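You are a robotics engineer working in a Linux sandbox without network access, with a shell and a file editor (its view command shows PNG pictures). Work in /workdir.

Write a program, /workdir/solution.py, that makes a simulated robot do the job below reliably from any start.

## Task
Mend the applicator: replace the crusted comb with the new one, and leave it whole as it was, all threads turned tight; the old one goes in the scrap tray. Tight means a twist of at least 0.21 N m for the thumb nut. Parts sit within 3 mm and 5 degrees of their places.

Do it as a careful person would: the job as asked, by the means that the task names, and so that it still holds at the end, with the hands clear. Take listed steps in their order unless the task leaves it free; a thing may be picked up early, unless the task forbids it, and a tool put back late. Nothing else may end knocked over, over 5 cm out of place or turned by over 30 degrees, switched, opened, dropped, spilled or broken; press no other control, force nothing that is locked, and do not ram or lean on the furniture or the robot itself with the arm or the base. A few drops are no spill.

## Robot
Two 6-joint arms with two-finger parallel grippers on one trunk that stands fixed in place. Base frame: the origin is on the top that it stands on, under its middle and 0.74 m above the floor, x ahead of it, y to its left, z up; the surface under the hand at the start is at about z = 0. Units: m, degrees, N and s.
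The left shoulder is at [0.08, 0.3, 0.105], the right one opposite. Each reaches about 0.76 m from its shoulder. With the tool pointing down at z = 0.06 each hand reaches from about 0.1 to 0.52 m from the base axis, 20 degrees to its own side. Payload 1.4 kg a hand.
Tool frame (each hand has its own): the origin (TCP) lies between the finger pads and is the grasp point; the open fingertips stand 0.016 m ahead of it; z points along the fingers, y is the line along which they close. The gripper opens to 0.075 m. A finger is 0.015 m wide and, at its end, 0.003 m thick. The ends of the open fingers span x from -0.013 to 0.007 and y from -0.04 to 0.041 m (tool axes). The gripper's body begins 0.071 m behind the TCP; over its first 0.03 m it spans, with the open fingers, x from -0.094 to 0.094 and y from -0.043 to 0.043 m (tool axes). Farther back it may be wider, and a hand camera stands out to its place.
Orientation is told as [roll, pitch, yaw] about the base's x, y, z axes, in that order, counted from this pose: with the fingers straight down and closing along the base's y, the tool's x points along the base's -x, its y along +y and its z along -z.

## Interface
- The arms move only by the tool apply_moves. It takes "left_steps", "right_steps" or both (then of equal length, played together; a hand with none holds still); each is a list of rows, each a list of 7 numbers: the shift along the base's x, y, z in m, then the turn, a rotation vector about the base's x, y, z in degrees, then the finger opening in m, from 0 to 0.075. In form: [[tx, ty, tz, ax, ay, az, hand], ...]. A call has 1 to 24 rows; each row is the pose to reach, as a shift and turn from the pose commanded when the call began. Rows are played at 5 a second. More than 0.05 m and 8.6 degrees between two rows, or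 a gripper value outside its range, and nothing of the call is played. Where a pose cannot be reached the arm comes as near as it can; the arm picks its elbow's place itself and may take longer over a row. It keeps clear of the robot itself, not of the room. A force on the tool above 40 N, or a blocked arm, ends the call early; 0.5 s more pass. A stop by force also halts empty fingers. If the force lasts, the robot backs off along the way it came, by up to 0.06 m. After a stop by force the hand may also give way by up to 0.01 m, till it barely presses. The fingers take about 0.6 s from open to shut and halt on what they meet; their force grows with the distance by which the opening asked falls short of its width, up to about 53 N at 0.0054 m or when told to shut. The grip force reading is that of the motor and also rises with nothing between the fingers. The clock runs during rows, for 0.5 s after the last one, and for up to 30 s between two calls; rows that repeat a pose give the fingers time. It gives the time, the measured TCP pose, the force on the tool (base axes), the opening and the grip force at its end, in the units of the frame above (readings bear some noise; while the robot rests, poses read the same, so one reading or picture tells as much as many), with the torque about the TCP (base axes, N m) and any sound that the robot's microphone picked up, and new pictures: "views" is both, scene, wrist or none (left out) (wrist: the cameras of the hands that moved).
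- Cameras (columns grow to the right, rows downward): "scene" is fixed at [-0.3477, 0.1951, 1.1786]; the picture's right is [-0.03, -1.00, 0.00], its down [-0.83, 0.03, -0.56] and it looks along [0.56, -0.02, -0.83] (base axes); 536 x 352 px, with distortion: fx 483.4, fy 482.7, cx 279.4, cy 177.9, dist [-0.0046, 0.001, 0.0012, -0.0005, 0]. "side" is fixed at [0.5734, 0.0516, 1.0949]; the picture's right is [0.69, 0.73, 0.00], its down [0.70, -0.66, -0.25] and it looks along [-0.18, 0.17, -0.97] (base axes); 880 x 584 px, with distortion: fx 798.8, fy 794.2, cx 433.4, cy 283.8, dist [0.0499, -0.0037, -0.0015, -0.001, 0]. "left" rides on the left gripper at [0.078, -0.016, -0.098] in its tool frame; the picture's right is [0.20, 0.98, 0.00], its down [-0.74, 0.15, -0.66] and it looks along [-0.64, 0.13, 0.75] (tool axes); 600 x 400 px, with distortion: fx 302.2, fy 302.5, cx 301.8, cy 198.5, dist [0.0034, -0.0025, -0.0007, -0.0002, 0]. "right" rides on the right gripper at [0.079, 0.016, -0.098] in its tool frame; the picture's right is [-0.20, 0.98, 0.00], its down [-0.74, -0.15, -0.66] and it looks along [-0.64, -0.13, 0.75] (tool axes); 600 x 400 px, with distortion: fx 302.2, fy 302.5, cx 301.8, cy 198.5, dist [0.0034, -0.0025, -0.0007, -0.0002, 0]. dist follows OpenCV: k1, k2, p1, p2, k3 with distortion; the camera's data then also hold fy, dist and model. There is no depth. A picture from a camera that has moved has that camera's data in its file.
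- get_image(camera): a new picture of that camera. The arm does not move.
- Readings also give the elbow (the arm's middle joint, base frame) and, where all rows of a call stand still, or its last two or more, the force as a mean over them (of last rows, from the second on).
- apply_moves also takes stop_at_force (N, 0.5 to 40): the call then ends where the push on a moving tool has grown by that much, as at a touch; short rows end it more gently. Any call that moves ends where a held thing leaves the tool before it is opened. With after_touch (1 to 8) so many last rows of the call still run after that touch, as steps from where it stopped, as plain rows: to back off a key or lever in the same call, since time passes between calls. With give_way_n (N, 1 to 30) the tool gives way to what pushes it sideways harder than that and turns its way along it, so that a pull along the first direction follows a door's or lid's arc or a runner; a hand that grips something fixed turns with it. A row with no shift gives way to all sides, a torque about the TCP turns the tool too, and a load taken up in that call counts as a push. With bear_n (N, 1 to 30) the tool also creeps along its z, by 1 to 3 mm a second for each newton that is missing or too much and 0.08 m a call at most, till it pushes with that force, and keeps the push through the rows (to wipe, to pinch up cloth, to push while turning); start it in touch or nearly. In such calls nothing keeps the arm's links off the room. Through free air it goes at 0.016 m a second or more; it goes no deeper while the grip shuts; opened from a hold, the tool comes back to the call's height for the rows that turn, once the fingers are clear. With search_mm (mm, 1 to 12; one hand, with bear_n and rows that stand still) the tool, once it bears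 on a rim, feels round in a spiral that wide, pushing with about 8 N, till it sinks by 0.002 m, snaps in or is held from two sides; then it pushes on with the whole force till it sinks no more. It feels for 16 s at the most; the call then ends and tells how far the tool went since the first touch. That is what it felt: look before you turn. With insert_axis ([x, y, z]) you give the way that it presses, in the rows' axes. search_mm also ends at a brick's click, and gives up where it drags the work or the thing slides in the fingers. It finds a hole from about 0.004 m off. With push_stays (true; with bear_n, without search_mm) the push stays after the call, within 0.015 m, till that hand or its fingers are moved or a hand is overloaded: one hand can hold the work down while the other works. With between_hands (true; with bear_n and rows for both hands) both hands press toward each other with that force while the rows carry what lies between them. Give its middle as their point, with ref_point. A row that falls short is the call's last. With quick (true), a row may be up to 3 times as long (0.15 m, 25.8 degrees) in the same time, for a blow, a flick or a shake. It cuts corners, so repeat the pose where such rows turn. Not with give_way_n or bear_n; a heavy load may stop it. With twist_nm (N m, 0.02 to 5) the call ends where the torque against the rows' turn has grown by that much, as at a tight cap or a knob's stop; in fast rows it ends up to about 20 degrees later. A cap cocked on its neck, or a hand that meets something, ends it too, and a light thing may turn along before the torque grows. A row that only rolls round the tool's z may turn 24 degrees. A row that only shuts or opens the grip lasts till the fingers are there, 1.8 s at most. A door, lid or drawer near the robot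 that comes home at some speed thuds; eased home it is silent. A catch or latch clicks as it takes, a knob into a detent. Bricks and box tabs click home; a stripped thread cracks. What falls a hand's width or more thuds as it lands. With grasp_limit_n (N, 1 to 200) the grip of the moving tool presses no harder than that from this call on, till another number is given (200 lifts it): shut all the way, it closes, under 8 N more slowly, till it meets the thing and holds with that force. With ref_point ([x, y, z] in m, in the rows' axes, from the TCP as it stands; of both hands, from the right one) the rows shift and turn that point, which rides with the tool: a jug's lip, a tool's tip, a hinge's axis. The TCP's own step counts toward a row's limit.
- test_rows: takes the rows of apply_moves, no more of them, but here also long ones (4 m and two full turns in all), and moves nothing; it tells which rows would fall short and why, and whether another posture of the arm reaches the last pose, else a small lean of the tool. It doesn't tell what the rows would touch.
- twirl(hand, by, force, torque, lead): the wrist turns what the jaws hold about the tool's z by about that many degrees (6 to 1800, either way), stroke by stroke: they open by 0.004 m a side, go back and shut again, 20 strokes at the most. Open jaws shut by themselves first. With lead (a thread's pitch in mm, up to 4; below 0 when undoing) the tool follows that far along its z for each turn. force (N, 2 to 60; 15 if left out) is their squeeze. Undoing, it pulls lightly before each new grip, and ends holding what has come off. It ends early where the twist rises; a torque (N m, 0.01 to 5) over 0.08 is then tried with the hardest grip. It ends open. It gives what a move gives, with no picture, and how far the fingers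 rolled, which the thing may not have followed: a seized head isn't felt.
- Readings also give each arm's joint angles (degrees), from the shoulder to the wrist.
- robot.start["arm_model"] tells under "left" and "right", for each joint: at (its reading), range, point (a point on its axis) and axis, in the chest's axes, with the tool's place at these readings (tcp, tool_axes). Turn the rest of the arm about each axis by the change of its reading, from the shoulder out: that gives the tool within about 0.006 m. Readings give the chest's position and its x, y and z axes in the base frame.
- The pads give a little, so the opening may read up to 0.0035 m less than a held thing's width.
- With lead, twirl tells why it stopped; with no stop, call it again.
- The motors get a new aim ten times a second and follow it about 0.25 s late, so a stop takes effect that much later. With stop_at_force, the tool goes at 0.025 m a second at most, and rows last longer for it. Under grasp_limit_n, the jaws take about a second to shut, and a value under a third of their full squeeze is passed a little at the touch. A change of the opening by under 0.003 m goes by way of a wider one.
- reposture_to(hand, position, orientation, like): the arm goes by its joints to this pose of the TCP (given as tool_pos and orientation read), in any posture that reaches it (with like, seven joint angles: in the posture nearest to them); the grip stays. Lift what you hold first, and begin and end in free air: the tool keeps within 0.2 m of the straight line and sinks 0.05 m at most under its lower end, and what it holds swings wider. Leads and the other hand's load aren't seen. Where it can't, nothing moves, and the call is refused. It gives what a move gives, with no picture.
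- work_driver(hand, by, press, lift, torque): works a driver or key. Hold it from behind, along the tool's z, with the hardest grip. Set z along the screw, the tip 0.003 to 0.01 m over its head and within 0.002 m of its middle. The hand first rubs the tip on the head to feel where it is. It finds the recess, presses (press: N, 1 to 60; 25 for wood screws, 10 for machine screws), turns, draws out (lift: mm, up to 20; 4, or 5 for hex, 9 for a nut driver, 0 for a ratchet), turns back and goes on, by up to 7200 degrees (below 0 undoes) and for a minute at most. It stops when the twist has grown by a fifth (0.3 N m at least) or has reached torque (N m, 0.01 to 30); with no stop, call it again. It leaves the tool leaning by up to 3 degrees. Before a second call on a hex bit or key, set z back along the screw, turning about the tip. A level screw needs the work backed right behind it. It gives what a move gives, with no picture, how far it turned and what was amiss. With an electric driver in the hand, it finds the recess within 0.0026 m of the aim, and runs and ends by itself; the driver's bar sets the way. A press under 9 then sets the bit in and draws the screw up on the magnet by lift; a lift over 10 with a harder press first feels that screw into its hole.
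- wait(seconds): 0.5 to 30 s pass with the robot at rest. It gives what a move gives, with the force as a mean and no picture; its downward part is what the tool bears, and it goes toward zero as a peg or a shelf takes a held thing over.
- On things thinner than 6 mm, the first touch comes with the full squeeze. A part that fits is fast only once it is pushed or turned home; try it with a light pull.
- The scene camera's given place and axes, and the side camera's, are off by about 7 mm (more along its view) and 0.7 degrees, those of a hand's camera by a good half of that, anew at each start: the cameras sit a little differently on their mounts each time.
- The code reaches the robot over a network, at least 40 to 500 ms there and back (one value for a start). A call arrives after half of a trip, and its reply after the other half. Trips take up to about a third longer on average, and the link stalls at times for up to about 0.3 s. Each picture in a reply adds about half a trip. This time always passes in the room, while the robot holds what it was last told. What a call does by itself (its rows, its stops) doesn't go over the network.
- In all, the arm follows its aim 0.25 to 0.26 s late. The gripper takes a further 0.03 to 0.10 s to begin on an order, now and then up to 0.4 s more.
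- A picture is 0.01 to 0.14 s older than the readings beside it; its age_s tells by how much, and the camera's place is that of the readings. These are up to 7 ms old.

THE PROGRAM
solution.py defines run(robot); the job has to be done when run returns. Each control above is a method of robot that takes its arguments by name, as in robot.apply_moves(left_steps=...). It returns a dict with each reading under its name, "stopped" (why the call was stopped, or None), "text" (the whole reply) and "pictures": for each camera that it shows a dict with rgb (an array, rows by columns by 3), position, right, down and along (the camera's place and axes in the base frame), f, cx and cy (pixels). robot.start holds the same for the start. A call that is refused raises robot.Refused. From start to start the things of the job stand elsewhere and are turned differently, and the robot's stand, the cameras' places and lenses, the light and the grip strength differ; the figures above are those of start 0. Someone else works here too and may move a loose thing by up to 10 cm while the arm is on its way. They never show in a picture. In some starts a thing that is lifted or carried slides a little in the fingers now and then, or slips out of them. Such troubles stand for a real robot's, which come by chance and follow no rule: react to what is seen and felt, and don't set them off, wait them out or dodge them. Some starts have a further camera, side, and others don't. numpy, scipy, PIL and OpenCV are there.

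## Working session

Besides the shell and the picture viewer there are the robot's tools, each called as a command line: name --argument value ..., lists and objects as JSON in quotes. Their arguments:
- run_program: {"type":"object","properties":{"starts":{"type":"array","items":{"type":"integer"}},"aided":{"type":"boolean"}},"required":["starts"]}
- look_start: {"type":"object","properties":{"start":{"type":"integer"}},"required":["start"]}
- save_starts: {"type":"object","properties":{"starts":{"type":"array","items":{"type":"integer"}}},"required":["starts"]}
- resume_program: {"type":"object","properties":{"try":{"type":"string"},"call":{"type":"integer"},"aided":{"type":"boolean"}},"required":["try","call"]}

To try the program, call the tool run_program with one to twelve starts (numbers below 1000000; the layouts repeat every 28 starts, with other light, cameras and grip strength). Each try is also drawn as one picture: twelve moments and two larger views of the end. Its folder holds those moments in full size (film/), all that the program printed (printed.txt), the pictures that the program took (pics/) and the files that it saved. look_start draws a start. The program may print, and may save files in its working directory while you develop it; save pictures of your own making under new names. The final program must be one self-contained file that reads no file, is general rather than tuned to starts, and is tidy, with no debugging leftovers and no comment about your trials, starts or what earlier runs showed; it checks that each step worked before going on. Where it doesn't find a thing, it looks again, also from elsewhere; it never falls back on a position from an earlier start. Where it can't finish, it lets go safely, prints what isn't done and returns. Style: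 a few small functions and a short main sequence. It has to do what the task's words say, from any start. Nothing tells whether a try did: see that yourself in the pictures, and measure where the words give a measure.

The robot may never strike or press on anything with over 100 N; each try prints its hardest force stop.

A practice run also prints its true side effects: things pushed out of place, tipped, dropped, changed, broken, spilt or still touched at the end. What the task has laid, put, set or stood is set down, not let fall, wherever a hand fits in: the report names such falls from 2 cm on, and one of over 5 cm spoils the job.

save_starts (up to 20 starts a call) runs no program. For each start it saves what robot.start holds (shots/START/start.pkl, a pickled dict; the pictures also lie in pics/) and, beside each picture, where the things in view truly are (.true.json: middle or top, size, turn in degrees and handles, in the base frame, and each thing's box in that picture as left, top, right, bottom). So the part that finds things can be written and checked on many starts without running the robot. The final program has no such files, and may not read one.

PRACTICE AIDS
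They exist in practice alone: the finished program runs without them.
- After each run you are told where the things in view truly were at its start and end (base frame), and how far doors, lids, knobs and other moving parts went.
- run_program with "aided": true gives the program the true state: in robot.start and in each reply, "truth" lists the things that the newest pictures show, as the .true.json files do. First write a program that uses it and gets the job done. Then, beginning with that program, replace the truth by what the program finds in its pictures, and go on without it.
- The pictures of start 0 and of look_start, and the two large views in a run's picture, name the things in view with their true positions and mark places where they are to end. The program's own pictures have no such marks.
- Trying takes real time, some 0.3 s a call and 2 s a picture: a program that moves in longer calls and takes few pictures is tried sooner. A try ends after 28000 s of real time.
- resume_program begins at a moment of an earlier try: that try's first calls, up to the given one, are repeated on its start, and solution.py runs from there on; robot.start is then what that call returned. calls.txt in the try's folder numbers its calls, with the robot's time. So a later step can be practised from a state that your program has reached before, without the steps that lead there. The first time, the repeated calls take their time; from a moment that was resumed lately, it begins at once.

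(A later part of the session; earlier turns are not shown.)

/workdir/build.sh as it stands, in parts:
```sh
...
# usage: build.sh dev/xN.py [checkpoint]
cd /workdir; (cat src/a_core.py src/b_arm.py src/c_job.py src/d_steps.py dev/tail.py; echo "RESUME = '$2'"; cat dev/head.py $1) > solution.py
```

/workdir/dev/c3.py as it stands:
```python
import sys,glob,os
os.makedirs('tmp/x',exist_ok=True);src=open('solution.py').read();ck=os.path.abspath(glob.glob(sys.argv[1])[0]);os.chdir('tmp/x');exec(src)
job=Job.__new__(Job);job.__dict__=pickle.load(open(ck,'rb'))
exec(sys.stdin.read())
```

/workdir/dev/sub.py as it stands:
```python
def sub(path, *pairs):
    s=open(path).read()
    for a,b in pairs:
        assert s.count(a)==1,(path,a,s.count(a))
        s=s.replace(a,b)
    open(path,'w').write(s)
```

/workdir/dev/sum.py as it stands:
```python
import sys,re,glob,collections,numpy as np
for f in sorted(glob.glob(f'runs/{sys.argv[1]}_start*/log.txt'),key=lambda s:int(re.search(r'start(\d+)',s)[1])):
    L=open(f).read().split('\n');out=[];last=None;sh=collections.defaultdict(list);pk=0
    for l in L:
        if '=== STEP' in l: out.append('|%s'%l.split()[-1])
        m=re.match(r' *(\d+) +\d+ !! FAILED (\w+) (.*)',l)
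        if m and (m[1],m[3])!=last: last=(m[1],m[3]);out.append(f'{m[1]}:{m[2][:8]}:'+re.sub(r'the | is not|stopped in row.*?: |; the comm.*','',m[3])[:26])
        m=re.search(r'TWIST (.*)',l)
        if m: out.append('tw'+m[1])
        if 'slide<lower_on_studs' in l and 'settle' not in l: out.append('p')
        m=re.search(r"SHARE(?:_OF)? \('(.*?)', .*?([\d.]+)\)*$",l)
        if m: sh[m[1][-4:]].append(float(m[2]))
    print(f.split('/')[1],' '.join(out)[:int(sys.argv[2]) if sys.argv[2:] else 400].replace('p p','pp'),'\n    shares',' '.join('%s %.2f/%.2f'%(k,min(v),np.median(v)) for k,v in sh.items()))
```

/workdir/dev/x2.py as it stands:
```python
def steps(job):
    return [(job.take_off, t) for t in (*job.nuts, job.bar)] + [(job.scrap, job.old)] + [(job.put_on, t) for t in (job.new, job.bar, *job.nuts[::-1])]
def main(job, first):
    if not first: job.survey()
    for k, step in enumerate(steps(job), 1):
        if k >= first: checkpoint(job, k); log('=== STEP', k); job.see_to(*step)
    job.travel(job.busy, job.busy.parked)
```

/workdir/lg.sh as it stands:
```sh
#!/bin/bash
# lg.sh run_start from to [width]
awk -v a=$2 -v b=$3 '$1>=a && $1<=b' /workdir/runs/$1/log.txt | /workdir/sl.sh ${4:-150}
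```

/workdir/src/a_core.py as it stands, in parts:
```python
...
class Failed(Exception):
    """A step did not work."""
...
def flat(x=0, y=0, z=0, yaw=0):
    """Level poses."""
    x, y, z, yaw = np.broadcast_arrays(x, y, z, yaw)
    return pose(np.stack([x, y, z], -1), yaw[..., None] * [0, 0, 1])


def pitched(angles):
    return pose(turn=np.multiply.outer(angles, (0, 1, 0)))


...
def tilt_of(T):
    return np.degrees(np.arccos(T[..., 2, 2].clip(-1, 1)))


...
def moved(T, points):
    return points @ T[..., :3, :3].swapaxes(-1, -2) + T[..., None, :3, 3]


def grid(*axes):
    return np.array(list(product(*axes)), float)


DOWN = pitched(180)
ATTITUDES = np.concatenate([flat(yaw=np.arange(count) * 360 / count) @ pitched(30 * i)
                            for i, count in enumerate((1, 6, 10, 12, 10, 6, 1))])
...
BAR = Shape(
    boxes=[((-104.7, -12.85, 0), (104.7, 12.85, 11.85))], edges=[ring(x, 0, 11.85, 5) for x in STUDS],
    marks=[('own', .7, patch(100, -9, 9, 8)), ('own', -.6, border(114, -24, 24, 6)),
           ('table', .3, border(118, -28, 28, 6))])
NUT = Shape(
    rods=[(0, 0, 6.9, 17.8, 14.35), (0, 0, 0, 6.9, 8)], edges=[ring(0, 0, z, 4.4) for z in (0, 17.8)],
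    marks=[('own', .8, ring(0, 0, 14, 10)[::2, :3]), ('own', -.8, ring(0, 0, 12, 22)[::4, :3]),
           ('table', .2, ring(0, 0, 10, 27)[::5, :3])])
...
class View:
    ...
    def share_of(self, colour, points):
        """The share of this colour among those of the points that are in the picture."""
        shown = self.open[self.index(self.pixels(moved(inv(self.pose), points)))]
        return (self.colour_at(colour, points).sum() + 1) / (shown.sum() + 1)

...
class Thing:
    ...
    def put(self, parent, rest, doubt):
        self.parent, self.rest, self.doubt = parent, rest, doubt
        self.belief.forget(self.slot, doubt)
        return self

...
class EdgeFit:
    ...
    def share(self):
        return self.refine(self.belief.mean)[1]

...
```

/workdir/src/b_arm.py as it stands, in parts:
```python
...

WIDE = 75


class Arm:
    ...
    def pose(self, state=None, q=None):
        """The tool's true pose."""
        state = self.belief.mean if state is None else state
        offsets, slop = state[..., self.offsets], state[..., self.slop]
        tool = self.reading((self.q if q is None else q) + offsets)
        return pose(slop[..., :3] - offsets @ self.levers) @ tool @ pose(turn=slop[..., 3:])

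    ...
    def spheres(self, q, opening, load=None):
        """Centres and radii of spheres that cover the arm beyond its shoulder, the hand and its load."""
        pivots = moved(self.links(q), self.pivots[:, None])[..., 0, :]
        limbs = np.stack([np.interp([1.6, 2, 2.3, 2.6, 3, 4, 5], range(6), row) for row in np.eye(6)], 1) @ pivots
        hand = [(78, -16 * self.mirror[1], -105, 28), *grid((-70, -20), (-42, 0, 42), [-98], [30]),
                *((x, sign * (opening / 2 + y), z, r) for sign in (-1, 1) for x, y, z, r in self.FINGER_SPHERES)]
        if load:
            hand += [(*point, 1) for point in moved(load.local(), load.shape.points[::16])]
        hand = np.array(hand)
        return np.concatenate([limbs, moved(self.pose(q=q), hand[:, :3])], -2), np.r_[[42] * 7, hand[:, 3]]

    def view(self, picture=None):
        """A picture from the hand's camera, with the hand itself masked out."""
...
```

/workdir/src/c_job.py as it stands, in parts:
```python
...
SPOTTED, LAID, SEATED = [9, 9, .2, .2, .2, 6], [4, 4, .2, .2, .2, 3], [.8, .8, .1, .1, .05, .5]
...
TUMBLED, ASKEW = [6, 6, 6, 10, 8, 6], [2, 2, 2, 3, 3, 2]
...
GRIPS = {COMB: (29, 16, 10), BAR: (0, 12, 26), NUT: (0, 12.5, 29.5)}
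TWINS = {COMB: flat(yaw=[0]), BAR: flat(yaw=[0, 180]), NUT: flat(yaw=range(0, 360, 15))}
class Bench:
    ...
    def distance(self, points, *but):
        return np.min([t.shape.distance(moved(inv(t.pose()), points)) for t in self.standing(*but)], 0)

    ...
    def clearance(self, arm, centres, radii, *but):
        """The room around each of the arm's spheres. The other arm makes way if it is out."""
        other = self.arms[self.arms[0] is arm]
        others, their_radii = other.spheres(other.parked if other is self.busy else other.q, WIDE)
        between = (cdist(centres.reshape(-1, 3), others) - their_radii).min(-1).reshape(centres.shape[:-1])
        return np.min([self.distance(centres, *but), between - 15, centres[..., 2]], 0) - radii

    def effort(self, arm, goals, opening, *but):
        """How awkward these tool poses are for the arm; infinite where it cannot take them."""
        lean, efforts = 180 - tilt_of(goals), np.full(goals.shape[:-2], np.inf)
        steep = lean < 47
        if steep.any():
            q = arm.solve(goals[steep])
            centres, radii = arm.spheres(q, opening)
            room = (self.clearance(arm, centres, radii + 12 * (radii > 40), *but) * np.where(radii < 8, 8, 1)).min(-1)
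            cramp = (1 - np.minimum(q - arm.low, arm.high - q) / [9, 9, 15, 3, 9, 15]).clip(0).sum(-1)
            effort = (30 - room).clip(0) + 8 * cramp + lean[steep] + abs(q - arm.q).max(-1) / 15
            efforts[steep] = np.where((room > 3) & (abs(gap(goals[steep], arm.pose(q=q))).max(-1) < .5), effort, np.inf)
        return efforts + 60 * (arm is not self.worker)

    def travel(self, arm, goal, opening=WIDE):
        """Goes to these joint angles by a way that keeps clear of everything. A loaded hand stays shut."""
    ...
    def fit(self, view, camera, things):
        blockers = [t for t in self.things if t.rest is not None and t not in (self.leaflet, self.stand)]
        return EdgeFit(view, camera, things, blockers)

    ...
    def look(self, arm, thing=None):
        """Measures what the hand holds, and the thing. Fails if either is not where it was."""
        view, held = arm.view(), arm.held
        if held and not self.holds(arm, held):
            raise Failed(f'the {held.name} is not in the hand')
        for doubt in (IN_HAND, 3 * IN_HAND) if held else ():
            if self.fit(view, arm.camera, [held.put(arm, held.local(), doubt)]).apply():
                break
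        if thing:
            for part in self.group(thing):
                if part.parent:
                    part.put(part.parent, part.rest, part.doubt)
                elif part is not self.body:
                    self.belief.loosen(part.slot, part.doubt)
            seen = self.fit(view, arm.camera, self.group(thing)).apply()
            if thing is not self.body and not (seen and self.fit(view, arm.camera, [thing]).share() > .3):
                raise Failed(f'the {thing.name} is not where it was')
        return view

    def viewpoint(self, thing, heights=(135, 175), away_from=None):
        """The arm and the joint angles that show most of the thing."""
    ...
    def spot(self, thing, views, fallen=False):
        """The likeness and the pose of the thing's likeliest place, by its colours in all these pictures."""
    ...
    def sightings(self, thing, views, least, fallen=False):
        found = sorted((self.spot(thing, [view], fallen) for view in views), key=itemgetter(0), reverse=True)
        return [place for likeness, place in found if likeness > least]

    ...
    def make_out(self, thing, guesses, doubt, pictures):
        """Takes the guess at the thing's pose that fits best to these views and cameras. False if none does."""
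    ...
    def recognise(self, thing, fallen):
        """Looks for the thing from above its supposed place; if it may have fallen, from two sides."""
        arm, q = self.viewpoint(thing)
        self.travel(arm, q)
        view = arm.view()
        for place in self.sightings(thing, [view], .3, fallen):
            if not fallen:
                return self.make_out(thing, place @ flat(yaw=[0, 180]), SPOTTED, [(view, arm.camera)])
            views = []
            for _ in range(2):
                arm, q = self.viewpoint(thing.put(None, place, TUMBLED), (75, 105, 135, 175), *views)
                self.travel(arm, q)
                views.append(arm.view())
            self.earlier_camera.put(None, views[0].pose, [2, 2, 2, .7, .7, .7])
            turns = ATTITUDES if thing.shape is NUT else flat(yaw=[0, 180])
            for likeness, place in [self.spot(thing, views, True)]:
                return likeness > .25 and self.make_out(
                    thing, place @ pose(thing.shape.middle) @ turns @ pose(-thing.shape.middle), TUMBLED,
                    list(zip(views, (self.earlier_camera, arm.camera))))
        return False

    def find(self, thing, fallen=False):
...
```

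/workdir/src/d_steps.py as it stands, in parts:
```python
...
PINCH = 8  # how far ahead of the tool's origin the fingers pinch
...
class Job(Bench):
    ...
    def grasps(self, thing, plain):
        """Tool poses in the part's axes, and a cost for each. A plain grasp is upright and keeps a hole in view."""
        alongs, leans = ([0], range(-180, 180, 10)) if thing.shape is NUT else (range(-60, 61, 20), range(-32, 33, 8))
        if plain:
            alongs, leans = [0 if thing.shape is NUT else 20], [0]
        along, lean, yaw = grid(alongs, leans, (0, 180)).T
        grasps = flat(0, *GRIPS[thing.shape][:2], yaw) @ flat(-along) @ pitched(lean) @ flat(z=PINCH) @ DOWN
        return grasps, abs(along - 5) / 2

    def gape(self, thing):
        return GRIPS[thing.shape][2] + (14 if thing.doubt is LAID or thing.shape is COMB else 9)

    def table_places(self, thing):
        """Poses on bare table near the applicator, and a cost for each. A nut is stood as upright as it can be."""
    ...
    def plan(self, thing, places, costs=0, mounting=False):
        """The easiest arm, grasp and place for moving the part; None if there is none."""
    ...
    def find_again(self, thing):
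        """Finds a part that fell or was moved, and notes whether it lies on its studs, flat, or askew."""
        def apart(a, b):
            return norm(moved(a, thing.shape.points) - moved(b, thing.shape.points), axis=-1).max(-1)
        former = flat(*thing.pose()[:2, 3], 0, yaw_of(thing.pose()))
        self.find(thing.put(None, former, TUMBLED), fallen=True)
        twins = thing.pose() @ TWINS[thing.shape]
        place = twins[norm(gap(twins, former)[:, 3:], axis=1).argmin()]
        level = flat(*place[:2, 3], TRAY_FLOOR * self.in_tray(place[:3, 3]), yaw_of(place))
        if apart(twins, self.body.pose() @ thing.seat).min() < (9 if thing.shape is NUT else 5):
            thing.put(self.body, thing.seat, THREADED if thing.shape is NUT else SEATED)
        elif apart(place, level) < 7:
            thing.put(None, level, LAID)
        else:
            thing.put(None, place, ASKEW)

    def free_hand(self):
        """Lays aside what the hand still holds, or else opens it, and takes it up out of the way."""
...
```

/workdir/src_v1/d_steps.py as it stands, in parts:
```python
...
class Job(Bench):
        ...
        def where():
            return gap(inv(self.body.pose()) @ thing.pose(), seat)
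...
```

```bash
cd /workdir && python - <<'E'
exec(open('dev/sub.py').read())
sub('src/c_job.py',
("""        return np.min([self.distance(centres, *but), between - 15, centres[..., 2]], 0) - radii
""","""        shoulder = np.where(radii < LIMB, norm(centres[..., :2] - arm.pivots[0, :2], axis=-1) - 50, np.inf)
        return np.min([self.distance(centres, *but), between - 15, shoulder, centres[..., 2]], 0) - radii
"""),
("radii + 12 * (radii > 40)","radii + 12 * (radii == LIMB)"),
("""            if thing is not self.body and not (seen and self.fit(view, arm.camera, [thing]).share() > .3):
                raise Failed(f'the {thing.name} is not where it was')
        return view
""","""            if thing is not self.body and not (seen and self.shows(view, arm, thing)):
                raise Failed(f'the {thing.name} is not where it was')
        return view

    def shows(self, view, arm, thing):
        \"\"\"Whether the thing's own edges are where they should be, and on the table its colour as well.\"\"\"
        view.pose = arm.camera.pose()
        colour = view.share_of(thing.colour, moved(thing.pose(), thing.shape.marks[0][2]))
        plain = thing.parent is None and thing not in (self.old, self.tray)
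        return self.fit(view, arm.camera, [thing]).share() > .3 and (colour > .7 or not plain)
"""),
("""        view = arm.view()
        for place in self.sightings(thing, [view], .3, fallen):
            if not fallen:
                return self.make_out(thing, place @ flat(yaw=[0, 180]), SPOTTED, [(view, arm.camera)])
            views = []
            for _ in range(2):
                arm, q = self.viewpoint(thing.put(None, place, TUMBLED), (75, 105, 135, 175), *views)
                self.travel(arm, q)
                views.append(arm.view())
            self.earlier_camera.put(None, views[0].pose, [2, 2, 2, .7, .7, .7])
            turns = ATTITUDES if thing.shape is NUT else flat(yaw=[0, 180])
            for likeness, place in [self.spot(thing, views, True)]:
                return likeness > .25 and self.make_out(
                    thing, place @ pose(thing.shape.middle) @ turns @ pose(-thing.shape.middle), TUMBLED,
                    list(zip(views, (self.earlier_camera, arm.camera))))
        return False
""","""        views = [arm.view()]
        likeness, place = self.spot(thing, views, fallen)
        if fallen and likeness > .3:
            views = []
            for _ in range(2):
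                arm, q = self.viewpoint(thing.put(None, place, TUMBLED), (75, 105, 135, 175), *views)
                self.travel(arm, q)
                views.append(arm.view())
            likeness, place = self.spot(thing, views, fallen)
        cameras = [self.earlier_camera.put(None, views[0].pose, [2, 2, 2, .7, .7, .7]), arm.camera][-len(views):]
        turns = pose(thing.shape.middle) @ (ATTITUDES if thing.shape is NUT else TWINS[BAR]) @ pose(-thing.shape.middle)
        return likeness > .3 and self.make_out(thing, place @ turns, TUMBLED if fallen else SPOTTED, list(zip(views, cameras)))
"""))
sub('src/b_arm.py',
("WIDE = 75\n","WIDE, LIMB = 75, 42  # the gripper's full opening; the radius of the arm's links\n"),
("[[42] * 7,","[[LIMB] * 7,"))
sub('src/d_steps.py',
("""        alongs, leans = ([0], range(-180, 180, 10)) if thing.shape is NUT else (range(-60, 61, 20), range(-32, 33, 8))
        if plain:
            alongs, leans = [0 if thing.shape is NUT else 20], [0]
        along, lean, yaw = grid(alongs, leans, (0, 180)).T
        grasps = flat(0, *GRIPS[thing.shape][:2], yaw) @ flat(-along) @ pitched(lean) @ flat(z=PINCH) @ DOWN
        return grasps, abs(along - 5) / 2
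""","""        if plain:
            options = [0 if thing.shape is NUT else 20], [0], [0]
        elif thing.shape is NUT:
            options = [0], range(-180, 180, 10), (0, 4, 7)
        else:
            options = range(-60, 61, 20), range(-32, 33, 8), [0]
        along, lean, short, yaw = grid(*options, (0, 180)).T
        grasps = flat(0, *GRIPS[thing.shape][:2], yaw) @ flat(-along) @ pitched(lean) @ flat(z=PINCH + short) @ DOWN
        return grasps, abs(along - 5) / 2 + 7 * short
"""),
("""        else:
            thing.put(None, place, ASKEW)
""","""        else:
            grounded = thing.shape.grounded(place)
            thing.put(None, grounded if (place - grounded)[2, 3] < 3.5 else place, ASKEW)
"""))
E
cat dev/fakes.sh dev/fake.py; ./build.sh dev/x2.py; python dev/c3.py 'runs/017_start7/ck01*' <<'E'
nut=job.nuts[0]; job.mishaps=0
for tilt in (180,90,47):
  for yaw in (0,60):
    nut.put(None, NUT.grounded(flat(464,213,0,yaw)@pitched(tilt)), ASKEW)
    t=time.time(); c=job.plan(nut,*job.table_places(nut))
    if c: a,g,p=c; print(tilt,yaw,a.side,'take lean',(180-tilt_of(nut.pose()@g)).round(),inv(g)[:3,3],'put',p[:3,3],tilt_of(p).round(),(180-tilt_of(p@g)).round(),round(time.time()-t,1))
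    else: print(tilt,yaw,None)
E
```

```text
for s in "$@"; do python dev/fake.py $s 2>&1 | tail -1 | cut -c1-100 | tr '\n' ' '; echo "start $s: set_downs $(grep -c '> set_down' tmp/fake$s/log.txt) right $(grep -c '[0-9] r ' tmp/fake$s/log.txt) $(grep FAILED tmp/fake$s/log.txt | head -2 | tr '\n' ';')"; done
# kinematic stand-in for the robot: shows start pictures only
import pickle,sys,os,time
src=open('solution.py').read();os.makedirs('tmp/fake'+sys.argv[1],exist_ok=True)
start=pickle.load(open(f'shots/{sys.argv[1]}/start.pkl','rb'));os.chdir('tmp/fake'+sys.argv[1]);exec(src)
class Fake:
    class Refused(Exception):pass
    def __init__(s):
        s.start=start;s.arms={h:Arm(s,h,Belief()) for h in('left','right')};s.rep={k:v for k,v in start.items() if k not in('arm_model','pictures')}
    def apply_moves(s,**k):
        for h,a in s.arms.items():
            if h+'_steps' in k:
                rows=np.array(k[h+'_steps']);assert len(rows)<=24;r=rows[-1];T=pose(a.aim[:3,3]+r[:3]*1000,r[3:6])@pose(-a.aim[:3,3])@a.aim;a.aim=T;q=a.solve(T);T=a.reading(q)
                s.rep={**s.rep,h+'_tool_pos':T[:3,3]/1000,h+'_orientation':Rotation.from_matrix((T@DOWN)[:3,:3]).as_euler('xyz',degrees=True),h+'_opening':r[6],h+'_joint angles':np.insert(q,2,0),'t':s.rep['t']+.2*len(rows)+.7}
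        return s.rep
    def get_image(s,camera):return {'pictures':start['pictures']}
import json
th={}
for c in start['pictures']: th.update({t['name']:t for t in json.load(open(f'../../shots/{sys.argv[1]}/pics/000_{c}.true.json'))['things']})
def tp(n):return flat(*(1000*np.array(th[n]['centre'][:2])),0,th[n]['yaw'])
def find(s,t,views=()):
    t.put(None,tp({'applicator':'clamp bar'}.get(t.name,t.name))@flat(y=6*(t.shape is COMB)),SPOTTED);s.travel(*s.viewpoint(t),WIDE)
Bench.find=find;Bench.look=lambda s,a,t=None:s.frames[a];View.share_of=lambda *a:1;Job.twist=lambda *a:1;Job.screw_down=lambda s,n:s.tight.append(n);Bench.holds=staticmethod(lambda a,t:True)
t=time.time()
try:run(Fake())
finally:print(time.time()-t)
180 0 left take lean 40.0 [-8.  -0.   5.4] put [223.2  57.6  18.4] 105.0 35.0 1.7
180 60 left take lean 40.0 [-8.   0.   5.4] put [211.4  56.4  18.5] 105.0 35.0 1.6
90 0 left take lean 18.0 [12.3 -0.  12.8] put [225.4  46.7  14.3] 90.0 10.0 0.7
90 60 left take lean 10.0 [-12.3   0.   10.2] put [218.   61.4   5.7] 45.0 35.0 2.1
47 0 left take lean 13.0 [10.8  0.  14.2] put [202.7  53.3   2.7] 20.0 40.0 1.1
47 60 left take lean 17.0 [-6.2 -0.  18.8] put [216.2  60.9   0. ] 0.0 30.0 3.1
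```

run_program --starts '[2,5,6,7,11,13,14,20]' --aided true

```text
start 2: the program ran to its end; ended at 1089 s after 499 calls; force stops 0; side effects: none; picture: runs/018_start2/film.png
truly, at the start (base frame, m): new comb middle [0.321, -0.213, 0.011], turned 116.0 degrees; clamp bar middle [0.32, 0.2, 0.066], turned -90.0 degrees; thumb nut middle [0.32, 0.27, 0.081], turned -90.0 degrees; thumb nut middle [0.32, 0.13, 0.081], turned -90.0 degrees; crusted comb middle [0.314, 0.2, 0.066], turned -90.0 degrees; comb scrap top [0.305, 0.52, 0.004], turned -90.0 degrees; applicator leaflet middle [0.625, 0.254, 0.133], turned -90.0 degrees; scrap tray middle [0.305, 0.52, 0.015], turned -90.0 degrees; duct tape middle [0.67, -0.3, 0.024], turned -90.0 degrees
truly, at the end (base frame, m): new comb middle [0.315, 0.199, 0.066], turned -90.0 degrees; clamp bar middle [0.321, 0.199, 0.066], turned -90.0 degrees; thumb nut middle [0.32, 0.27, 0.084], turned 176.0 degrees; thumb nut middle [0.32, 0.13, 0.081], turned -46.0 degrees; crusted comb middle [0.313, 0.524, 0.015], turned -90.0 degrees; scrap tray middle [0.305, 0.52, 0.015], turned -90.0 degrees; duct tape middle [0.67, -0.3, 0.024], turned -90.0 degrees; applicator leaflet middle [0.625, 0.254, 0.133], turned -90.0 degrees
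FAIL Failed('a move was refused: row 4 steps farther than a row can; nothing moved')

start 5: the program ran to its end; ended at 694 s after 404 calls; force stops 0; side effects: none; picture: runs/018_start5/film.png
truly, at the start (base frame, m): new comb middle [0.24, -0.178, 0.011], turned -149.0 degrees; clamp bar middle [0.32, 0.2, 0.066], turned -90.0 degrees; thumb nut middle [0.32, 0.27, 0.081], turned -90.0 degrees; thumb nut middle [0.32, 0.13, 0.081], turned -90.0 degrees; crusted comb middle [0.314, 0.2, 0.066], turned -90.0 degrees; comb scrap top [0.305, 0.52, 0.004], turned -90.0 degrees; applicator leaflet middle [0.594, 0.14, 0.133], turned -98.0 degrees; scrap tray middle [0.305, 0.52, 0.015], turned -90.0 degrees; duct tape middle [0.67, -0.3, 0.024], turned -90.0 degrees
truly, at the end (base frame, m): new comb middle [0.315, 0.2, 0.066], turned -90.0 degrees; clamp bar middle [0.321, 0.201, 0.066], turned -90.0 degrees; thumb nut middle [0.32, 0.27, 0.081], turned -85.0 degrees; thumb nut middle [0.32, 0.13, 0.081], turned -171.0 degrees; crusted comb middle [0.311, 0.526, 0.015], turned -89.0 degrees; scrap tray middle [0.305, 0.52, 0.015], turned -90.0 degrees

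start 6: the program ran to its end; ended at 970 s after 408 calls; force stops 0; side effects: comb nut1 is still touched; picture: runs/018_start6/film.png
truly, at the start (base frame, m): new comb middle [0.186, -0.055, 0.011], turned 131.0 degrees; clamp bar middle [0.32, 0.2, 0.066], turned -90.0 degrees; thumb nut middle [0.32, 0.27, 0.081], turned -90.0 degrees; thumb nut middle [0.32, 0.13, 0.081], turned -90.0 degrees; crusted comb middle [0.314, 0.2, 0.066], turned -90.0 degrees; comb scrap top [0.305, 0.52, 0.004], turned -90.0 degrees; applicator leaflet middle [0.602, 0.14, 0.133], turned -108.0 degrees; scrap tray middle [0.305, 0.52, 0.015], turned -90.0 degrees; duct tape middle [0.67, -0.3, 0.024], turned -90.0 degrees
truly, at the end (base frame, m): new comb middle [0.315, 0.201, 0.066], turned -90.0 degrees; clamp bar middle [0.321, 0.201, 0.066], turned -90.0 degrees; thumb nut middle [0.173, 0.133, 0.009], turned -51.0 degrees; thumb nut middle [0.32, 0.13, 0.081], turned -35.0 degrees; crusted comb middle [0.306, 0.521, 0.015], turned 89.0 degrees; comb scrap top [0.305, 0.52, 0.004], turned -90.0 degrees; applicator leaflet middle [0.602, 0.14, 0.133], turned -108.0 degrees; duct tape middle [0.67, -0.3, 0.024], turned -90.0 degrees; scrap tray middle [0.305, 0.52, 0.015], turned -90.0 degrees
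FAIL Failed('stopped in row 11 (left hand): the held thing left the tool; the commanded pose is now the measured one')

start 7: the program ran to its end; ended at 1188 s after 507 calls; force stops 0; side effects: none; picture: runs/018_start7/film.png
truly, at the start (base frame, m): new comb middle [0.227, -0.117, 0.011], turned 150.0 degrees; clamp bar middle [0.32, 0.2, 0.066], turned -90.0 degrees; thumb nut middle [0.32, 0.27, 0.081], turned -90.0 degrees; thumb nut middle [0.32, 0.13, 0.081], turned -90.0 degrees; crusted comb middle [0.314, 0.2, 0.066], turned -90.0 degrees; comb scrap top [0.305, 0.52, 0.004], turned -90.0 degrees; scrap tray middle [0.305, 0.52, 0.015], turned -90.0 degrees; applicator leaflet middle [0.61, 0.104, 0.133], turned -83.0 degrees; duct tape middle [0.67, -0.3, 0.024], turned -90.0 degrees
truly, at the end (base frame, m): new comb middle [0.315, 0.199, 0.066], turned -90.0 degrees; clamp bar middle [0.321, 0.2, 0.066], turned -90.0 degrees; thumb nut middle [0.32, 0.27, 0.081], turned -34.0 degrees; thumb nut middle [0.32, 0.13, 0.081], turned -11.0 degrees; crusted comb middle [0.303, 0.526, 0.015], turned 90.0 degrees; comb scrap top [0.305, 0.52, 0.004], turned -90.0 degrees; duct tape middle [0.67, -0.3, 0.024], turned -90.0 degrees; scrap tray middle [0.305, 0.52, 0.015], turned -90.0 degrees; applicator leaflet middle [0.61, 0.104, 0.133], turned -83.0 degrees
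FAIL Failed('the first nut cannot be brought to its place')

start 11: the program ran to its end; ended at 728 s after 368 calls; force stops 0; side effects: none; picture: runs/018_start11/film.png
truly, at the start (base frame, m): new comb middle [0.211, -0.128, 0.011], turned 156.0 degrees; clamp bar middle [0.27, 0.15, 0.066], turned -90.0 degrees; thumb nut middle [0.27, 0.22, 0.081], turned -90.0 degrees; thumb nut middle [0.27, 0.08, 0.081], turned -90.0 degrees; crusted comb middle [0.264, 0.15, 0.066], turned -90.0 degrees; comb scrap top [0.255, 0.47, 0.004], turned -90.0 degrees; applicator leaflet middle [0.568, 0.163, 0.133], turned -89.0 degrees; duct tape middle [0.62, -0.35, 0.024], turned -90.0 degrees; scrap tray middle [0.255, 0.47, 0.015], turned -90.0 degrees; work gloves middle [0.609, 0.598, 0.013], turned -98.0 degrees
truly, at the end (base frame, m): new comb middle [0.264, 0.151, 0.066], turned -91.0 degrees; clamp bar middle [0.271, 0.15, 0.066], turned -90.0 degrees; thumb nut middle [0.27, 0.22, 0.081], turned -32.0 degrees; thumb nut middle [0.27, 0.08, 0.081], turned -58.0 degrees; crusted comb middle [0.245, 0.464, 0.015], turned 90.0 degrees; comb scrap top [0.255, 0.47, 0.004], turned -90.0 degrees; scrap tray middle [0.255, 0.47, 0.015], turned -90.0 degrees; duct tape middle [0.62, -0.35, 0.024], turned -90.0 degrees

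start 13: the program ran to its end; ended at 770 s after 385 calls; force stops 0; side effects: none; picture: runs/018_start13/film.png
truly, at the start (base frame, m): new comb middle [0.21, -0.151, 0.011], turned 110.0 degrees; clamp bar middle [0.32, 0.2, 0.066], turned -90.0 degrees; thumb nut middle [0.32, 0.27, 0.081], turned -90.0 degrees; thumb nut middle [0.32, 0.13, 0.081], turned -90.0 degrees; crusted comb middle [0.314, 0.2, 0.066], turned -90.0 degrees; comb scrap top [0.305, 0.52, 0.004], turned -90.0 degrees; applicator leaflet middle [0.578, 0.103, 0.133], turned -107.0 degrees; scrap tray middle [0.305, 0.52, 0.015], turned -90.0 degrees; duct tape middle [0.67, -0.3, 0.024], turned -90.0 degrees
truly, at the end (base frame, m): new comb middle [0.315, 0.199, 0.066], turned -90.0 degrees; clamp bar middle [0.321, 0.199, 0.066], turned -90.0 degrees; thumb nut middle [0.32, 0.27, 0.081], turned -74.0 degrees; thumb nut middle [0.32, 0.13, 0.081], turned -8.0 degrees; crusted comb middle [0.306, 0.522, 0.015], turned 90.0 degrees; comb scrap top [0.305, 0.52, 0.004], turned -90.0 degrees; scrap tray middle [0.305, 0.52, 0.015], turned -90.0 degrees; duct tape middle [0.67, -0.3, 0.024], turned -90.0 degrees; applicator leaflet middle [0.578, 0.103, 0.133], turned -107.0 degrees

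start 14: the program ran to its end; ended at 1458 s after 597 calls; force stops 0; side effects: none; picture: runs/018_start14/film.png
truly, at the start (base frame, m): new comb middle [0.103, -0.112, 0.011], turned 61.0 degrees; clamp bar middle [0.332, 0.092, 0.066], turned -135.0 degrees; thumb nut middle [0.382, 0.141, 0.081], turned -135.0 degrees; thumb nut middle [0.283, 0.042, 0.081], turned -135.0 degrees; crusted comb middle [0.328, 0.096, 0.066], turned -135.0 degrees; comb scrap top [0.548, 0.329, 0.004], turned -135.0 degrees; scrap tray middle [0.548, 0.329, 0.015], turned -135.0 degrees; applicator leaflet middle [0.544, -0.083, 0.133], turned -141.0 degrees; duct tape middle [0.226, -0.509, 0.024], turned -135.0 degrees
truly, at the end (base frame, m): new comb middle [0.328, 0.095, 0.066], turned -135.0 degrees; clamp bar middle [0.332, 0.093, 0.066], turned -135.0 degrees; thumb nut middle [0.382, 0.141, 0.081], turned 174.0 degrees; thumb nut middle [0.283, 0.042, 0.081], turned -114.0 degrees; crusted comb middle [0.548, 0.329, 0.015], turned 44.0 degrees; comb scrap top [0.548, 0.329, 0.004], turned -135.0 degrees; applicator leaflet middle [0.544, -0.083, 0.133], turned -141.0 degrees; scrap tray middle [0.548, 0.329, 0.015], turned -135.0 degrees; duct tape middle [0.226, -0.509, 0.024], turned -135.0 degrees
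FAIL Failed('stopped in row 13 (left hand): the held thing left the tool; the commanded pose is now the measured one')

start 20: the program ran to its end; ended at 706 s after 357 calls; force stops 0; side effects: none; picture: runs/018_start20/film.png
truly, at the start (base frame, m): new comb middle [0.197, -0.042, 0.011], turned 59.0 degrees; clamp bar middle [0.27, 0.25, 0.066], turned -90.0 degrees; thumb nut middle [0.27, 0.32, 0.081], turned -90.0 degrees; thumb nut middle [0.27, 0.18, 0.081], turned -90.0 degrees; crusted comb middle [0.264, 0.25, 0.066], turned -90.0 degrees; comb scrap top [0.255, 0.57, 0.004], turned -90.0 degrees; applicator leaflet middle [0.484, 0.273, 0.133], turned -88.0 degrees; duct tape middle [0.62, -0.25, 0.024], turned -90.0 degrees; scrap tray middle [0.255, 0.57, 0.015], turned -90.0 degrees
truly, at the end (base frame, m): new comb middle [0.265, 0.249, 0.066], turned -90.0 degrees; clamp bar middle [0.271, 0.249, 0.066], turned -90.0 degrees; thumb nut middle [0.27, 0.32, 0.081], turned -113.0 degrees; thumb nut middle [0.27, 0.18, 0.081], turned 54.0 degrees; crusted comb middle [0.261, 0.572, 0.015], turned -90.0 degrees; comb scrap top [0.255, 0.57, 0.004], turned -90.0 degrees; duct tape middle [0.62, -0.25, 0.024], turned -90.0 degrees; scrap tray middle [0.255, 0.57, 0.015], turned -90.0 degrees; applicator leaflet middle [0.484, 0.273, 0.133], turned -88.0 degrees
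```

```bash
cd /workdir; python dev/sum.py 018 900
```

```text
018_start2 |1 |2 |3 |4 |5 pp |6 p |7 p tw0.0 tw0.45 |8 pp 329:screw_do:a move was refused: row 12 353:screw_do:a move was refused: row 6  375:screw_do:a move was refused: row 5  398:screw_do:a move was refused: row 6  420:screw_do:a move was refused: row 5  443:screw_do:a move was refused: row 11 462:screw_do:a move was refused: row 10 480:screw_do:a move was refused: row 10 499:screw_do:a move was refused: row 4  |job.see_to(*step) 
    shares rass 1.00/1.00  nut 0.49/0.64 able 1.00/1.00 dark 0.95/0.98  bar 0.61/0.68 grey 0.66/0.82 comb 0.55/0.74 red 0.59/0.79 tray 0.81/0.81 ange 0.75/0.98
018_start5 |1 |2 |3 |4 |5 137:reach_fo:new comb where it was p |6 pp |7 236:lower_on:held thing left tool p tw0.48 |8 p tw0.05 tw0.43 
    shares rass 1.00/1.00  nut 0.38/0.65 able 1.00/1.00 dark 0.92/0.97  bar 0.56/0.58 grey 0.67/0.78 comb 0.53/0.82 red 0.61/0.80 tray 0.83/0.83 ange 0.70/0.86
018_start6 |1 |2 |3 |4 |5 p |6 p |7 p 258:screw_do:held thing left tool 274:reach_fo:second nut where it was 293:screw_do:held thing left tool 310:reach_fo:second nut where it was 329:screw_do:held thing left tool 353:screw_do:held thing left tool 373:screw_do:held thing left tool 388:reach_fo:second nut where it was 408:screw_do:held thing left tool |job.see_to(*step) 
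    shares rass 0.90/1.00  nut 0.13/0.58 able 1.00/1.00 dark 0.89/0.99  bar 0.60/0.72 grey 0.73/0.79 comb 0.67/0.78 red 0.61/0.80 tray 0.90/0.90 ange 0.87/0.97
018_start7 |1 |2 |3 |4 |5 pp pp |6 pp |7 p tw0.1 tw0.44 |8 p tw0.04 tw0.06 364:screw_do:held thing left tool 370:recognis:arm fell short 392:screw_do:held thing left tool 412:screw_do:held thing left tool 432:screw_do:held thing left tool 452:screw_do:held thing left tool 461:recognis:arm fell short 472:reach_fo:first nut where it was p |job.see_to(*step) 
    shares rass 0.05/1.00  nut 0.41/0.62 able 0.94/1.00 dark 0.92/1.00  bar 0.46/0.56 grey 0.75/0.78 comb 0.68/0.74 red 0.60/0.80 tray 0.86/0.86 ange 0.83/0.94
018_start11 |1 |2 |3 |4 |5 pp pp |6 p |7 p tw0.43 |8 p tw0.44 
    shares rass 0.75/1.00  nut 0.48/0.63 able 0.97/0.99 dark 0.96/0.98  bar 0.61/0.66 grey 0.55/0.67 comb 0.68/0.79 red 0.79/0.90 tray 0.83/0.83 ange 0.78/0.95
018_start13 |1 |2 |3 |4 |5 p |6 177:reach_fo:clamp bar where it was p |7 p tw0.0 tw0.51 |8 p tw0.04 tw0.03 tw0.05 tw0.43 
    shares rass 0.94/1.00  nut 0.40/0.62 able 1.00/1.00 dark 0.93/0.98  bar 0.58/0.69 grey 0.62/0.76 comb 0.61/0.72 red 0.63/0.81 tray 0.84/0.84 ange 0.80/0.99
018_start14 |1 |2 |3 |4 |5 129:reach_fo:there is no clear way for  136:reach_fo:there is no clear way for  143:reach_fo:there is no clear way for  150:reach_fo:there is no clear way for  157:reach_fo:there is no clear way for  164:reach_fo:there is no clear way for  171:reach_fo:there is no clear way for  pp |6 p |7 p tw0.02 tw0.07 tw0.07 tw0.44 |8 p tw0.02 tw0.09 420:screw_do:held thing left tool 440:screw_do:held thing left tool 460:screw_do:held thing left tool 493:screw_do:held thing left tool 518:screw_do:held thing left tool 536:reach_fo:first nut where it was 555:screw_do:first nut where it was 576:screw_do:held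 thing left tool 597:screw_do:held thing left tool |job.see_to(*step) 
    shares rass 0.67/1.00  nut 0.11/0.69 able 0.87/1.00 dark 0.94/0.97  bar 0.66/0.81 grey 0.70/0.86 comb 0.66/0.79 red 0.75/0.88 tray 0.77/0.77 ange 0.76/0.93
018_start20 |1 |2 |3 |4 |5 p |6 p |7 p tw0.02 tw0.54 |8 pp tw0.05 tw-0.02 tw0.03 tw0.48 
    shares rass 0.99/1.00  nut 0.58/0.65 able 1.00/1.00 dark 0.94/0.98  bar 0.65/0.75 grey 0.68/0.90 comb 0.64/0.78 red 0.60/0.80 tray 0.91/0.91 ange 0.80/0.96
```

```bash
cd /workdir && cat sl.sh; ./lg.sh 018_start6 214 275 170 | grep -v "SHARE\|fit " | cut -c1-150; ./lg.sh 018_start2 322 329 170 | grep -v "SHARE\|fit "
```

```text
#!/bin/bash
# compact log
sed -E 's/ +/ /g; s/\[ /[/g; s/ \]/]/g; s/<f//g; s/ j \[[^]]*\]//; s/ off \[[^]]*\]//; s/merit -?[0-9]+ //; s/ [0-9.]+s$//; s/lower_on_studs/L/; s/, / /g' | cut -c1-${1:-200}
214 388 l slide<press<L 1 at [318.5 129.3 100.8] err [-1.2 -0.9 5.9 -0.1 0.3 0.3] F [3.8 -2.9 8.0] Mz -0.05 w 28.2 50.0 
215 388 TRUTH second nut [70. 0. 79.] 87.0 0 mine [70.8 -1.4 80.2] -59.7
216 390 l grip<release<put_on 1 at [317.6 129.1 101.3] err [-2. -1.2 6.3 -0. 0.3 0.2] F [0.9 0.0 0.0] Mz -0.02 w 38.6 0.0 
217 392 l slide<rise<release 4 at [315.2 130.7 140.2] err [-2.3 1.5 -6.1 0.1 0.3 -0.1] F [-0.5 1.3 -1.7] Mz -0.04 w 38.6 0.0 
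217 392 > put_on second nut
217 392 > screw_down second nut
217 392 > reach_for second nut
218 395 l travel<reach_for 13 at [317.2 128.2 146.5] err [-1.5 -1.9 -3. -0. 0.1 -0.4] F [4.9 -1.5 2.5] Mz -0.09 w 38.6 0.0 
219 395 TRUTH second nut [70. 0. 79.] 87.0 0 mine [70.1 0. 78.5] 0.0
220 396 l slide<settle<reach_for 2 at [316.3 129.3 119.2] err [-2.5 -0.9 -1.8 0.1 -0.1 -0.1] F [-2.3 1.5 -1.9] Mz -0.04 w 38.6 0.0 
221 397 l slide<settle<reach_for 1 at [317.4 131. 119.2] err [-1.4 0.8 -1.8 0.1 -0.1 0.1] F [-0.9 0.3 -1.3] Mz 0.02 w 38.6 0.1 
222 398 l slide<settle<reach_for 1 at [319.5 129.8 120.7] err [0.7 -0.4 -0.3 -0.2 -0. -0.1] F [-5.7 0.6 -2.2] Mz 0.06 w 38.6 0.1 
223 398 TRUTH second nut [70. 0. 79.] 87.0 0 mine [70. -0. 78.5] 0.0
224 400 l slide<settle<reach_for 2 at [318.9 131. 100.3] err [0.3 0.7 1.3 0.1 -0.1 0.] F [-1.0 -1.4 2.1] Mz 0.08 w 38.6 0.0 
225 400 TRUTH second nut [70. 0. 79.] 87.0 0 mine [70. -0. 78.7] 0.0
226 401 l slide<settle<reach_for 1 at [317.9 131. 100.1] err [-0.8 0.8 0.9 0.3 -0.2 -0.] F [-1.2 -0.6 0.1] Mz 0.02 w 38.6 0.0 
227 402 l wind_back<stroke<screw_down 2 at [319.7 129.9 100.7] err [1. -0.3 1.1 -0.1 -0.3 0.] F [-2.3 0.8 -1.2] Mz 0.03 w 38.6 0.1 
228 405 l stroke<screw_down 13 at [316.9 129.6 99.4] err [-1.8 -0.6 2.1 -0. 0.6 0.1] F [-1.8 0.4 3.1] Mz 0.09 w 29.0 18.5 
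229 405 TRUTH second nut [70. 0. 79.] -140.0 0 mine [70. 0. 79.2] -0.0
230 409 l wind_back<stroke<screw_down 12 at [321.6 131.3 99.3] err [2.8 1.1 -0.3 0.1 0.1 0.2] F [3.2 -1.3 1.8] Mz -0.07 w 39.0 0.0 
231 413 l stroke<screw_down 13 at [318.4 130. 99.] err [-0.4 -0.3 1.8 0.1 0.6 0.2] F [2.3 -4.0 3.3] Mz 0.07 w 28.7 17.9 
232 413 TRUTH second nut [70. 0. 78.] -11.0 0 mine [70. 0. 78.8] -0.0
233 417 l wind_back<stroke<screw_down 12 at [321.7 129.6 99.1] err [2.8 -0.7 -0.4 0.2 0.2 -0.3] F [2.9 -0.8 2.1] Mz -0.07 w 39.0 0.1 
234 420 l stroke<screw_down 13 at [317.8 129.5 98.2] err [-1. -0.8 1.3 0.5 0.5 0.5] F [2.0 -1.6 1.6] Mz 0.08 w 29.3 24.0 
235 420 TRUTH second nut [70. 0. 77.] 120.0 0 mine [70.1 0. 78.3] 0.0
236 424 l wind_back<stroke<screw_down 12 at [320.8 129.8 98.8] err [2. -0.5 -0.1 0. 0.1 -0.2] F [4.4 -3.5 1.8] Mz -0.07 w 37.9 0.0 
237 428 l stroke<screw_down 13 at [319.2 131.2 98.] err [0.3 0.9 1.5 0.2 0.4 0.5] F [-3.5 2.9 0.9] Mz 0.08 w 28.7 18.6 
238 428 TRUTH second nut [70. 0. 76.] -106.0 0 mine [70. 0. 77.2] 0.0
239 432 l wind_back<stroke<screw_down 12 at [320.5 131.1 98.1] err [1.7 0.8 0.3 0.1 0.1 -0.3] F [3.6 -2.1 0.4] Mz -0.05 w 38.8 0.1 
240 435 l stroke<screw_down 13 at [318.7 130.4 97.] err [-0.1 0.1 1.6 0.4 0.6 0.4] F [-0.9 -1.3 1.7] Mz 0.11 w 28.9 23.8 
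241 435 TRUTH second nut [70. 0. 76.] 24.0 0 mine [70. 0. 76.5] -0.0
242 439 l wind_back<stroke<screw_down 12 at [320.1 129.4 96.8] err [1.2 -0.9 -0.4 0.2 0.2 -0.4] F [3.3 -1.6 2.1] Mz -0.05 w 37.8 0.0 
243 443 l stroke<screw_down 13 at [317.3 129.1 96.2] err [-1.5 -1.3 -0. 0.2 0.8 0.2] F [3.9 -2.2 2.5] Mz 0.02 w 29.3 23.5 
244 443 TRUTH second nut [70. 0. 75.] 156.0 0 mine [70.1 0. 76.4] 0.0
245 447 l wind_back<stroke<screw_down 12 at [320.6 130.4 97.7] err [1.7 0.2 0.6 0.2 0.4 -0.5] F [-3.1 2.5 -1.7] Mz -0.06 w 38.4 0.2 
246 450 l stroke<screw_down 13 at [318.2 130.2 96.8] err [-0.6 -0.1 0.8 0.4 0.7 0.6] F [3.3 -3.0 1.1] Mz 0.11 w 28.6 20.1 
247 450 TRUTH second nut [70. 0. 74.] -74.0 0 mine [70. 0. 75.4] 0.0
248 454 l wind_back<stroke<screw_down 12 at [321.1 130.6 95.2] err [2.2 0.3 -1. 0.1 0.2 -0.] F [-3.3 1.8 -2.0] Mz -0.05 w 38.6 0.1 
249 457 l stroke<screw_down 13 at [319.7 131.3 95.] err [0.9 1. -0.2 0.3 0.8 0.6] F [2.7 -2.6 2.4] Mz 0.1 w 29.2 24.1 
250 457 TRUTH second nut [70. 0. 73.] 57.0 0 mine [70. 0. 74.2] 0.0
251 461 l wind_back<stroke<screw_down 12 at [321.6 129.8 96.7] err [2.8 -0.5 0.6 0.1 0.4 -0.2] F [2.0 -2.7 0.4] Mz -0.07 w 38.2 0.1 
252 465 l stroke<screw_down 13 at [318.5 130.8 95.8] err [-0.3 0.5 0.6 0.2 0.6 0.3] F [2.6 -2.8 2.6] Mz 0.08 w 28.7 18.9 
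253 465 TRUTH second nut [70. 0. 72.] -170.0 0 mine [70. -0. 73.5] 0.0
254 468 l wind_back<stroke<screw_down 12 at [320.1 130.5 94.9] err [1.3 0.3 -1.2 0.1 0.1 -0.2] F [5.1 -2.3 1.5] Mz -0.09 w 38.8 0.0 
255 473 l stroke<screw_down 13 at [317.5 130.1 96.] err [-1.4 -0.2 0.8 -0.3 0.7 1.7] F [-0.3 -1.4 1.9] Mz 0.18 w 29.1 26.3 
256 473 TRUTH second nut [70. 0. 72.] 61.0 0 mine [70. -0. 73.2] 0.0
257 477 l wind_back<stroke<screw_down 12 at [319.8 130.2 95.7] err [0.9 -0. -0.5 0.3 0.2 -0.1] F [-2.1 2.2 -1.3] Mz -0.07 w 38.2 0.0 
258 480 l stroke<screw_down 13 at [327.4 122.4 97.] err [8.2 -8.8 0.7 -7.5 1.6 109.1] F [-1.2 -0.4 -0.9] Mz -0.1 w 26.0 1.2 stopped in row 10 (left ha
258 480 !! FAILED screw_down stopped in row 10 (left hand): the held thing left the tool; the commanded pose is now the measured one
258 480 !! FAILED put_on stopped in row 10 (left hand): the held thing left the tool; the commanded pose is now the measured one
258 480 > free_hand
259 481 l slide<riseree_hand 5 at [323.9 125.4 133.2] err [-3.5 3.1 -1.8 0.8 0.9 -0.] F [-1.5 0.1 -0.8] Mz 0.0 w 26.2 0.1 
259 481 > find_again second nut
259 481 > find second nut
259 481 > recognise second nut
260 485 l travel<recognise 16 at [279. 161.2 135.6] err [-1.1 5.6 0.3 -1.3 1.3 -0.1] F [1.2 -1.5 0.8] Mz -0.05 w 74.8 0.0 
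261 485 SPOT ('second nut' 1 np.float32(0.82) array([318.8 125.9 88.5 -0.7 -1.5 -51.4]))
262 487 l travel<recognise 3 at [241. 182.7 135.2] err [-0.3 4.6 0.1 -1. 1.3 0.3] F [1.4 -1.3 1.4] Mz 0.02 w 74.8 0.0 
265 494 l travel<recognise 26 at [241.2 182.6 104.6] err [0. 4.4 -0.4 0.6 -1.5 0.4] F [-1.3 1.3 -1.8] Mz 0.07 w 74.8 0.0 
266 494 SPOT ('second nut' 2 np.float32(0.86) array([318.  132.2 81.2 -8.9 2.3 175.1]))
266 494 FIND_AGAIN ('second nut' array([318.8 130.2 87.9]) 'tilt' np.float64(0.0) 2 [([0.173 0.133 0.009] 0) ([0.32 0.13 0.081] 0)])
266 494 > put_on second nut
266 494 > screw_down second nut
266 494 > reach_for second nut
268 531 l travel<reach_for 28 at [315.8 136.2 149.5] err [-3.2 5.9 -0.2 -1.3 0.7 -0.2] F [0.7 -1.3 0.4] Mz -0.03 w 37.8 0.1 
269 531 TRUTH second nut [70. 0. 72.] 59.0 0 mine [70. -0. 79.9] -0.0
270 533 l slide<settle<reach_for 2 at [316.8 137.6 121.8] err [-2.5 6.8 -0.7 -1. 0.8 0.] F [0.8 -1.2 0.9] Mz 0.04 w 37.8 0.0 
271 534 l slide<settle<reach_for 1 at [317.2 135.6 121.6] err [-2.1 4.8 -0.9 -0.6 0.6 0.] F [3.9 -1.6 1.3] Mz -0.08 w 37.8 0.0 
272 535 l slide<settle<reach_for 1 at [319.8 132.2 123.3] err [0.5 1.4 0.9 -0.7 0.2 -0.1] F [-3.0 1.8 -2.2] Mz 0.04 w 37.8 0.0 
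273 536 l slide<settle<reach_for 1 at [319.1 130.8 122.8] err [-0.1 0. 0.4 -0.4 0.2 -0.3] F [2.0 0.0 0.6] Mz -0.04 w 37.8 0.1 
274 536 TRUTH second nut [70. 0. 72.] 59.0 0 mine [70. -0.1 79.8] -0.0
274 536 !! FAILED reach_for the second nut is not where it was
274 536 !! FAILED screw_down the second nut is not where it was
274 536 !! FAILED put_on the second nut is not where it was
274 536 > free_hand
275 538 l slide<riseree_hand 2 at [321. 132. 135.] err [1. 0. 0. -0.1 -0.1 0.1] F [-1.0 0.1 -0.7] Mz 0.0 w 37.8 0.1 
275 538 > find_again second nut
275 538 > find second nut
275 538 > recognise second nut
322 557 TRUTH first nut [-70. 0. 79.] -30.0 0 mine [-70. -0.1 79.7] 0.0
323 559 l slide<settle<reach_for 2 at [321.2 263.1 101.5] err [-0.5 -0.8 1.6 -0.1 -0.3 -0.1] F [0.3 0.5 1.3] Mz -0.02 w 38.0 0.1 
324 559 TRUTH first nut [-70. 0. 79.] -30.0 0 mine [-70. -0.1 80.1] 0.0
325 560 l slide<settle<reach_for 1 at [321.5 263.5 101.5] err [-0.2 -0.3 1.2 -0.2 -0.4 -0.] F [0.3 0.2 0.1] Mz 0.01 w 38.0 0.2 
326 562 l wind_back<stroke<screw_down 2 at [321.9 263. 98.7] err [0.2 -1. -0.3 0.1 0.1 -0.1] F [0.3 1.3 0.9] Mz -0.05 w 38.0 0.1 
327 565 l stroke<screw_down 13 at [322.2 264.7 98.8] err [0.4 0.4 1.7 0.2 0.1 0.6] F [-2.6 0.3 1.2] Mz 0.12 w 28.5 33.4 
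328 565 TRUTH first nut [-70. 0. 79.] 102.0 0 mine [-70. -0. 78.6] -0.0
329 565 l wind_back<stroke<screw_down 12 at [322. 265. 98.3] err [6.2 -4.7 2.1 -9. -4.7 130.1] F [-2.6 0.3 1.2] Mz 0.12 w 28.5 33.4 
329 565 !! FAILED screw_down a move was refused: row 12 steps farther than a row can; nothing moved
329 565 !! FAILED put_on a move was refused: row 12 steps farther than a row can; nothing moved
329 565 > free_hand
```

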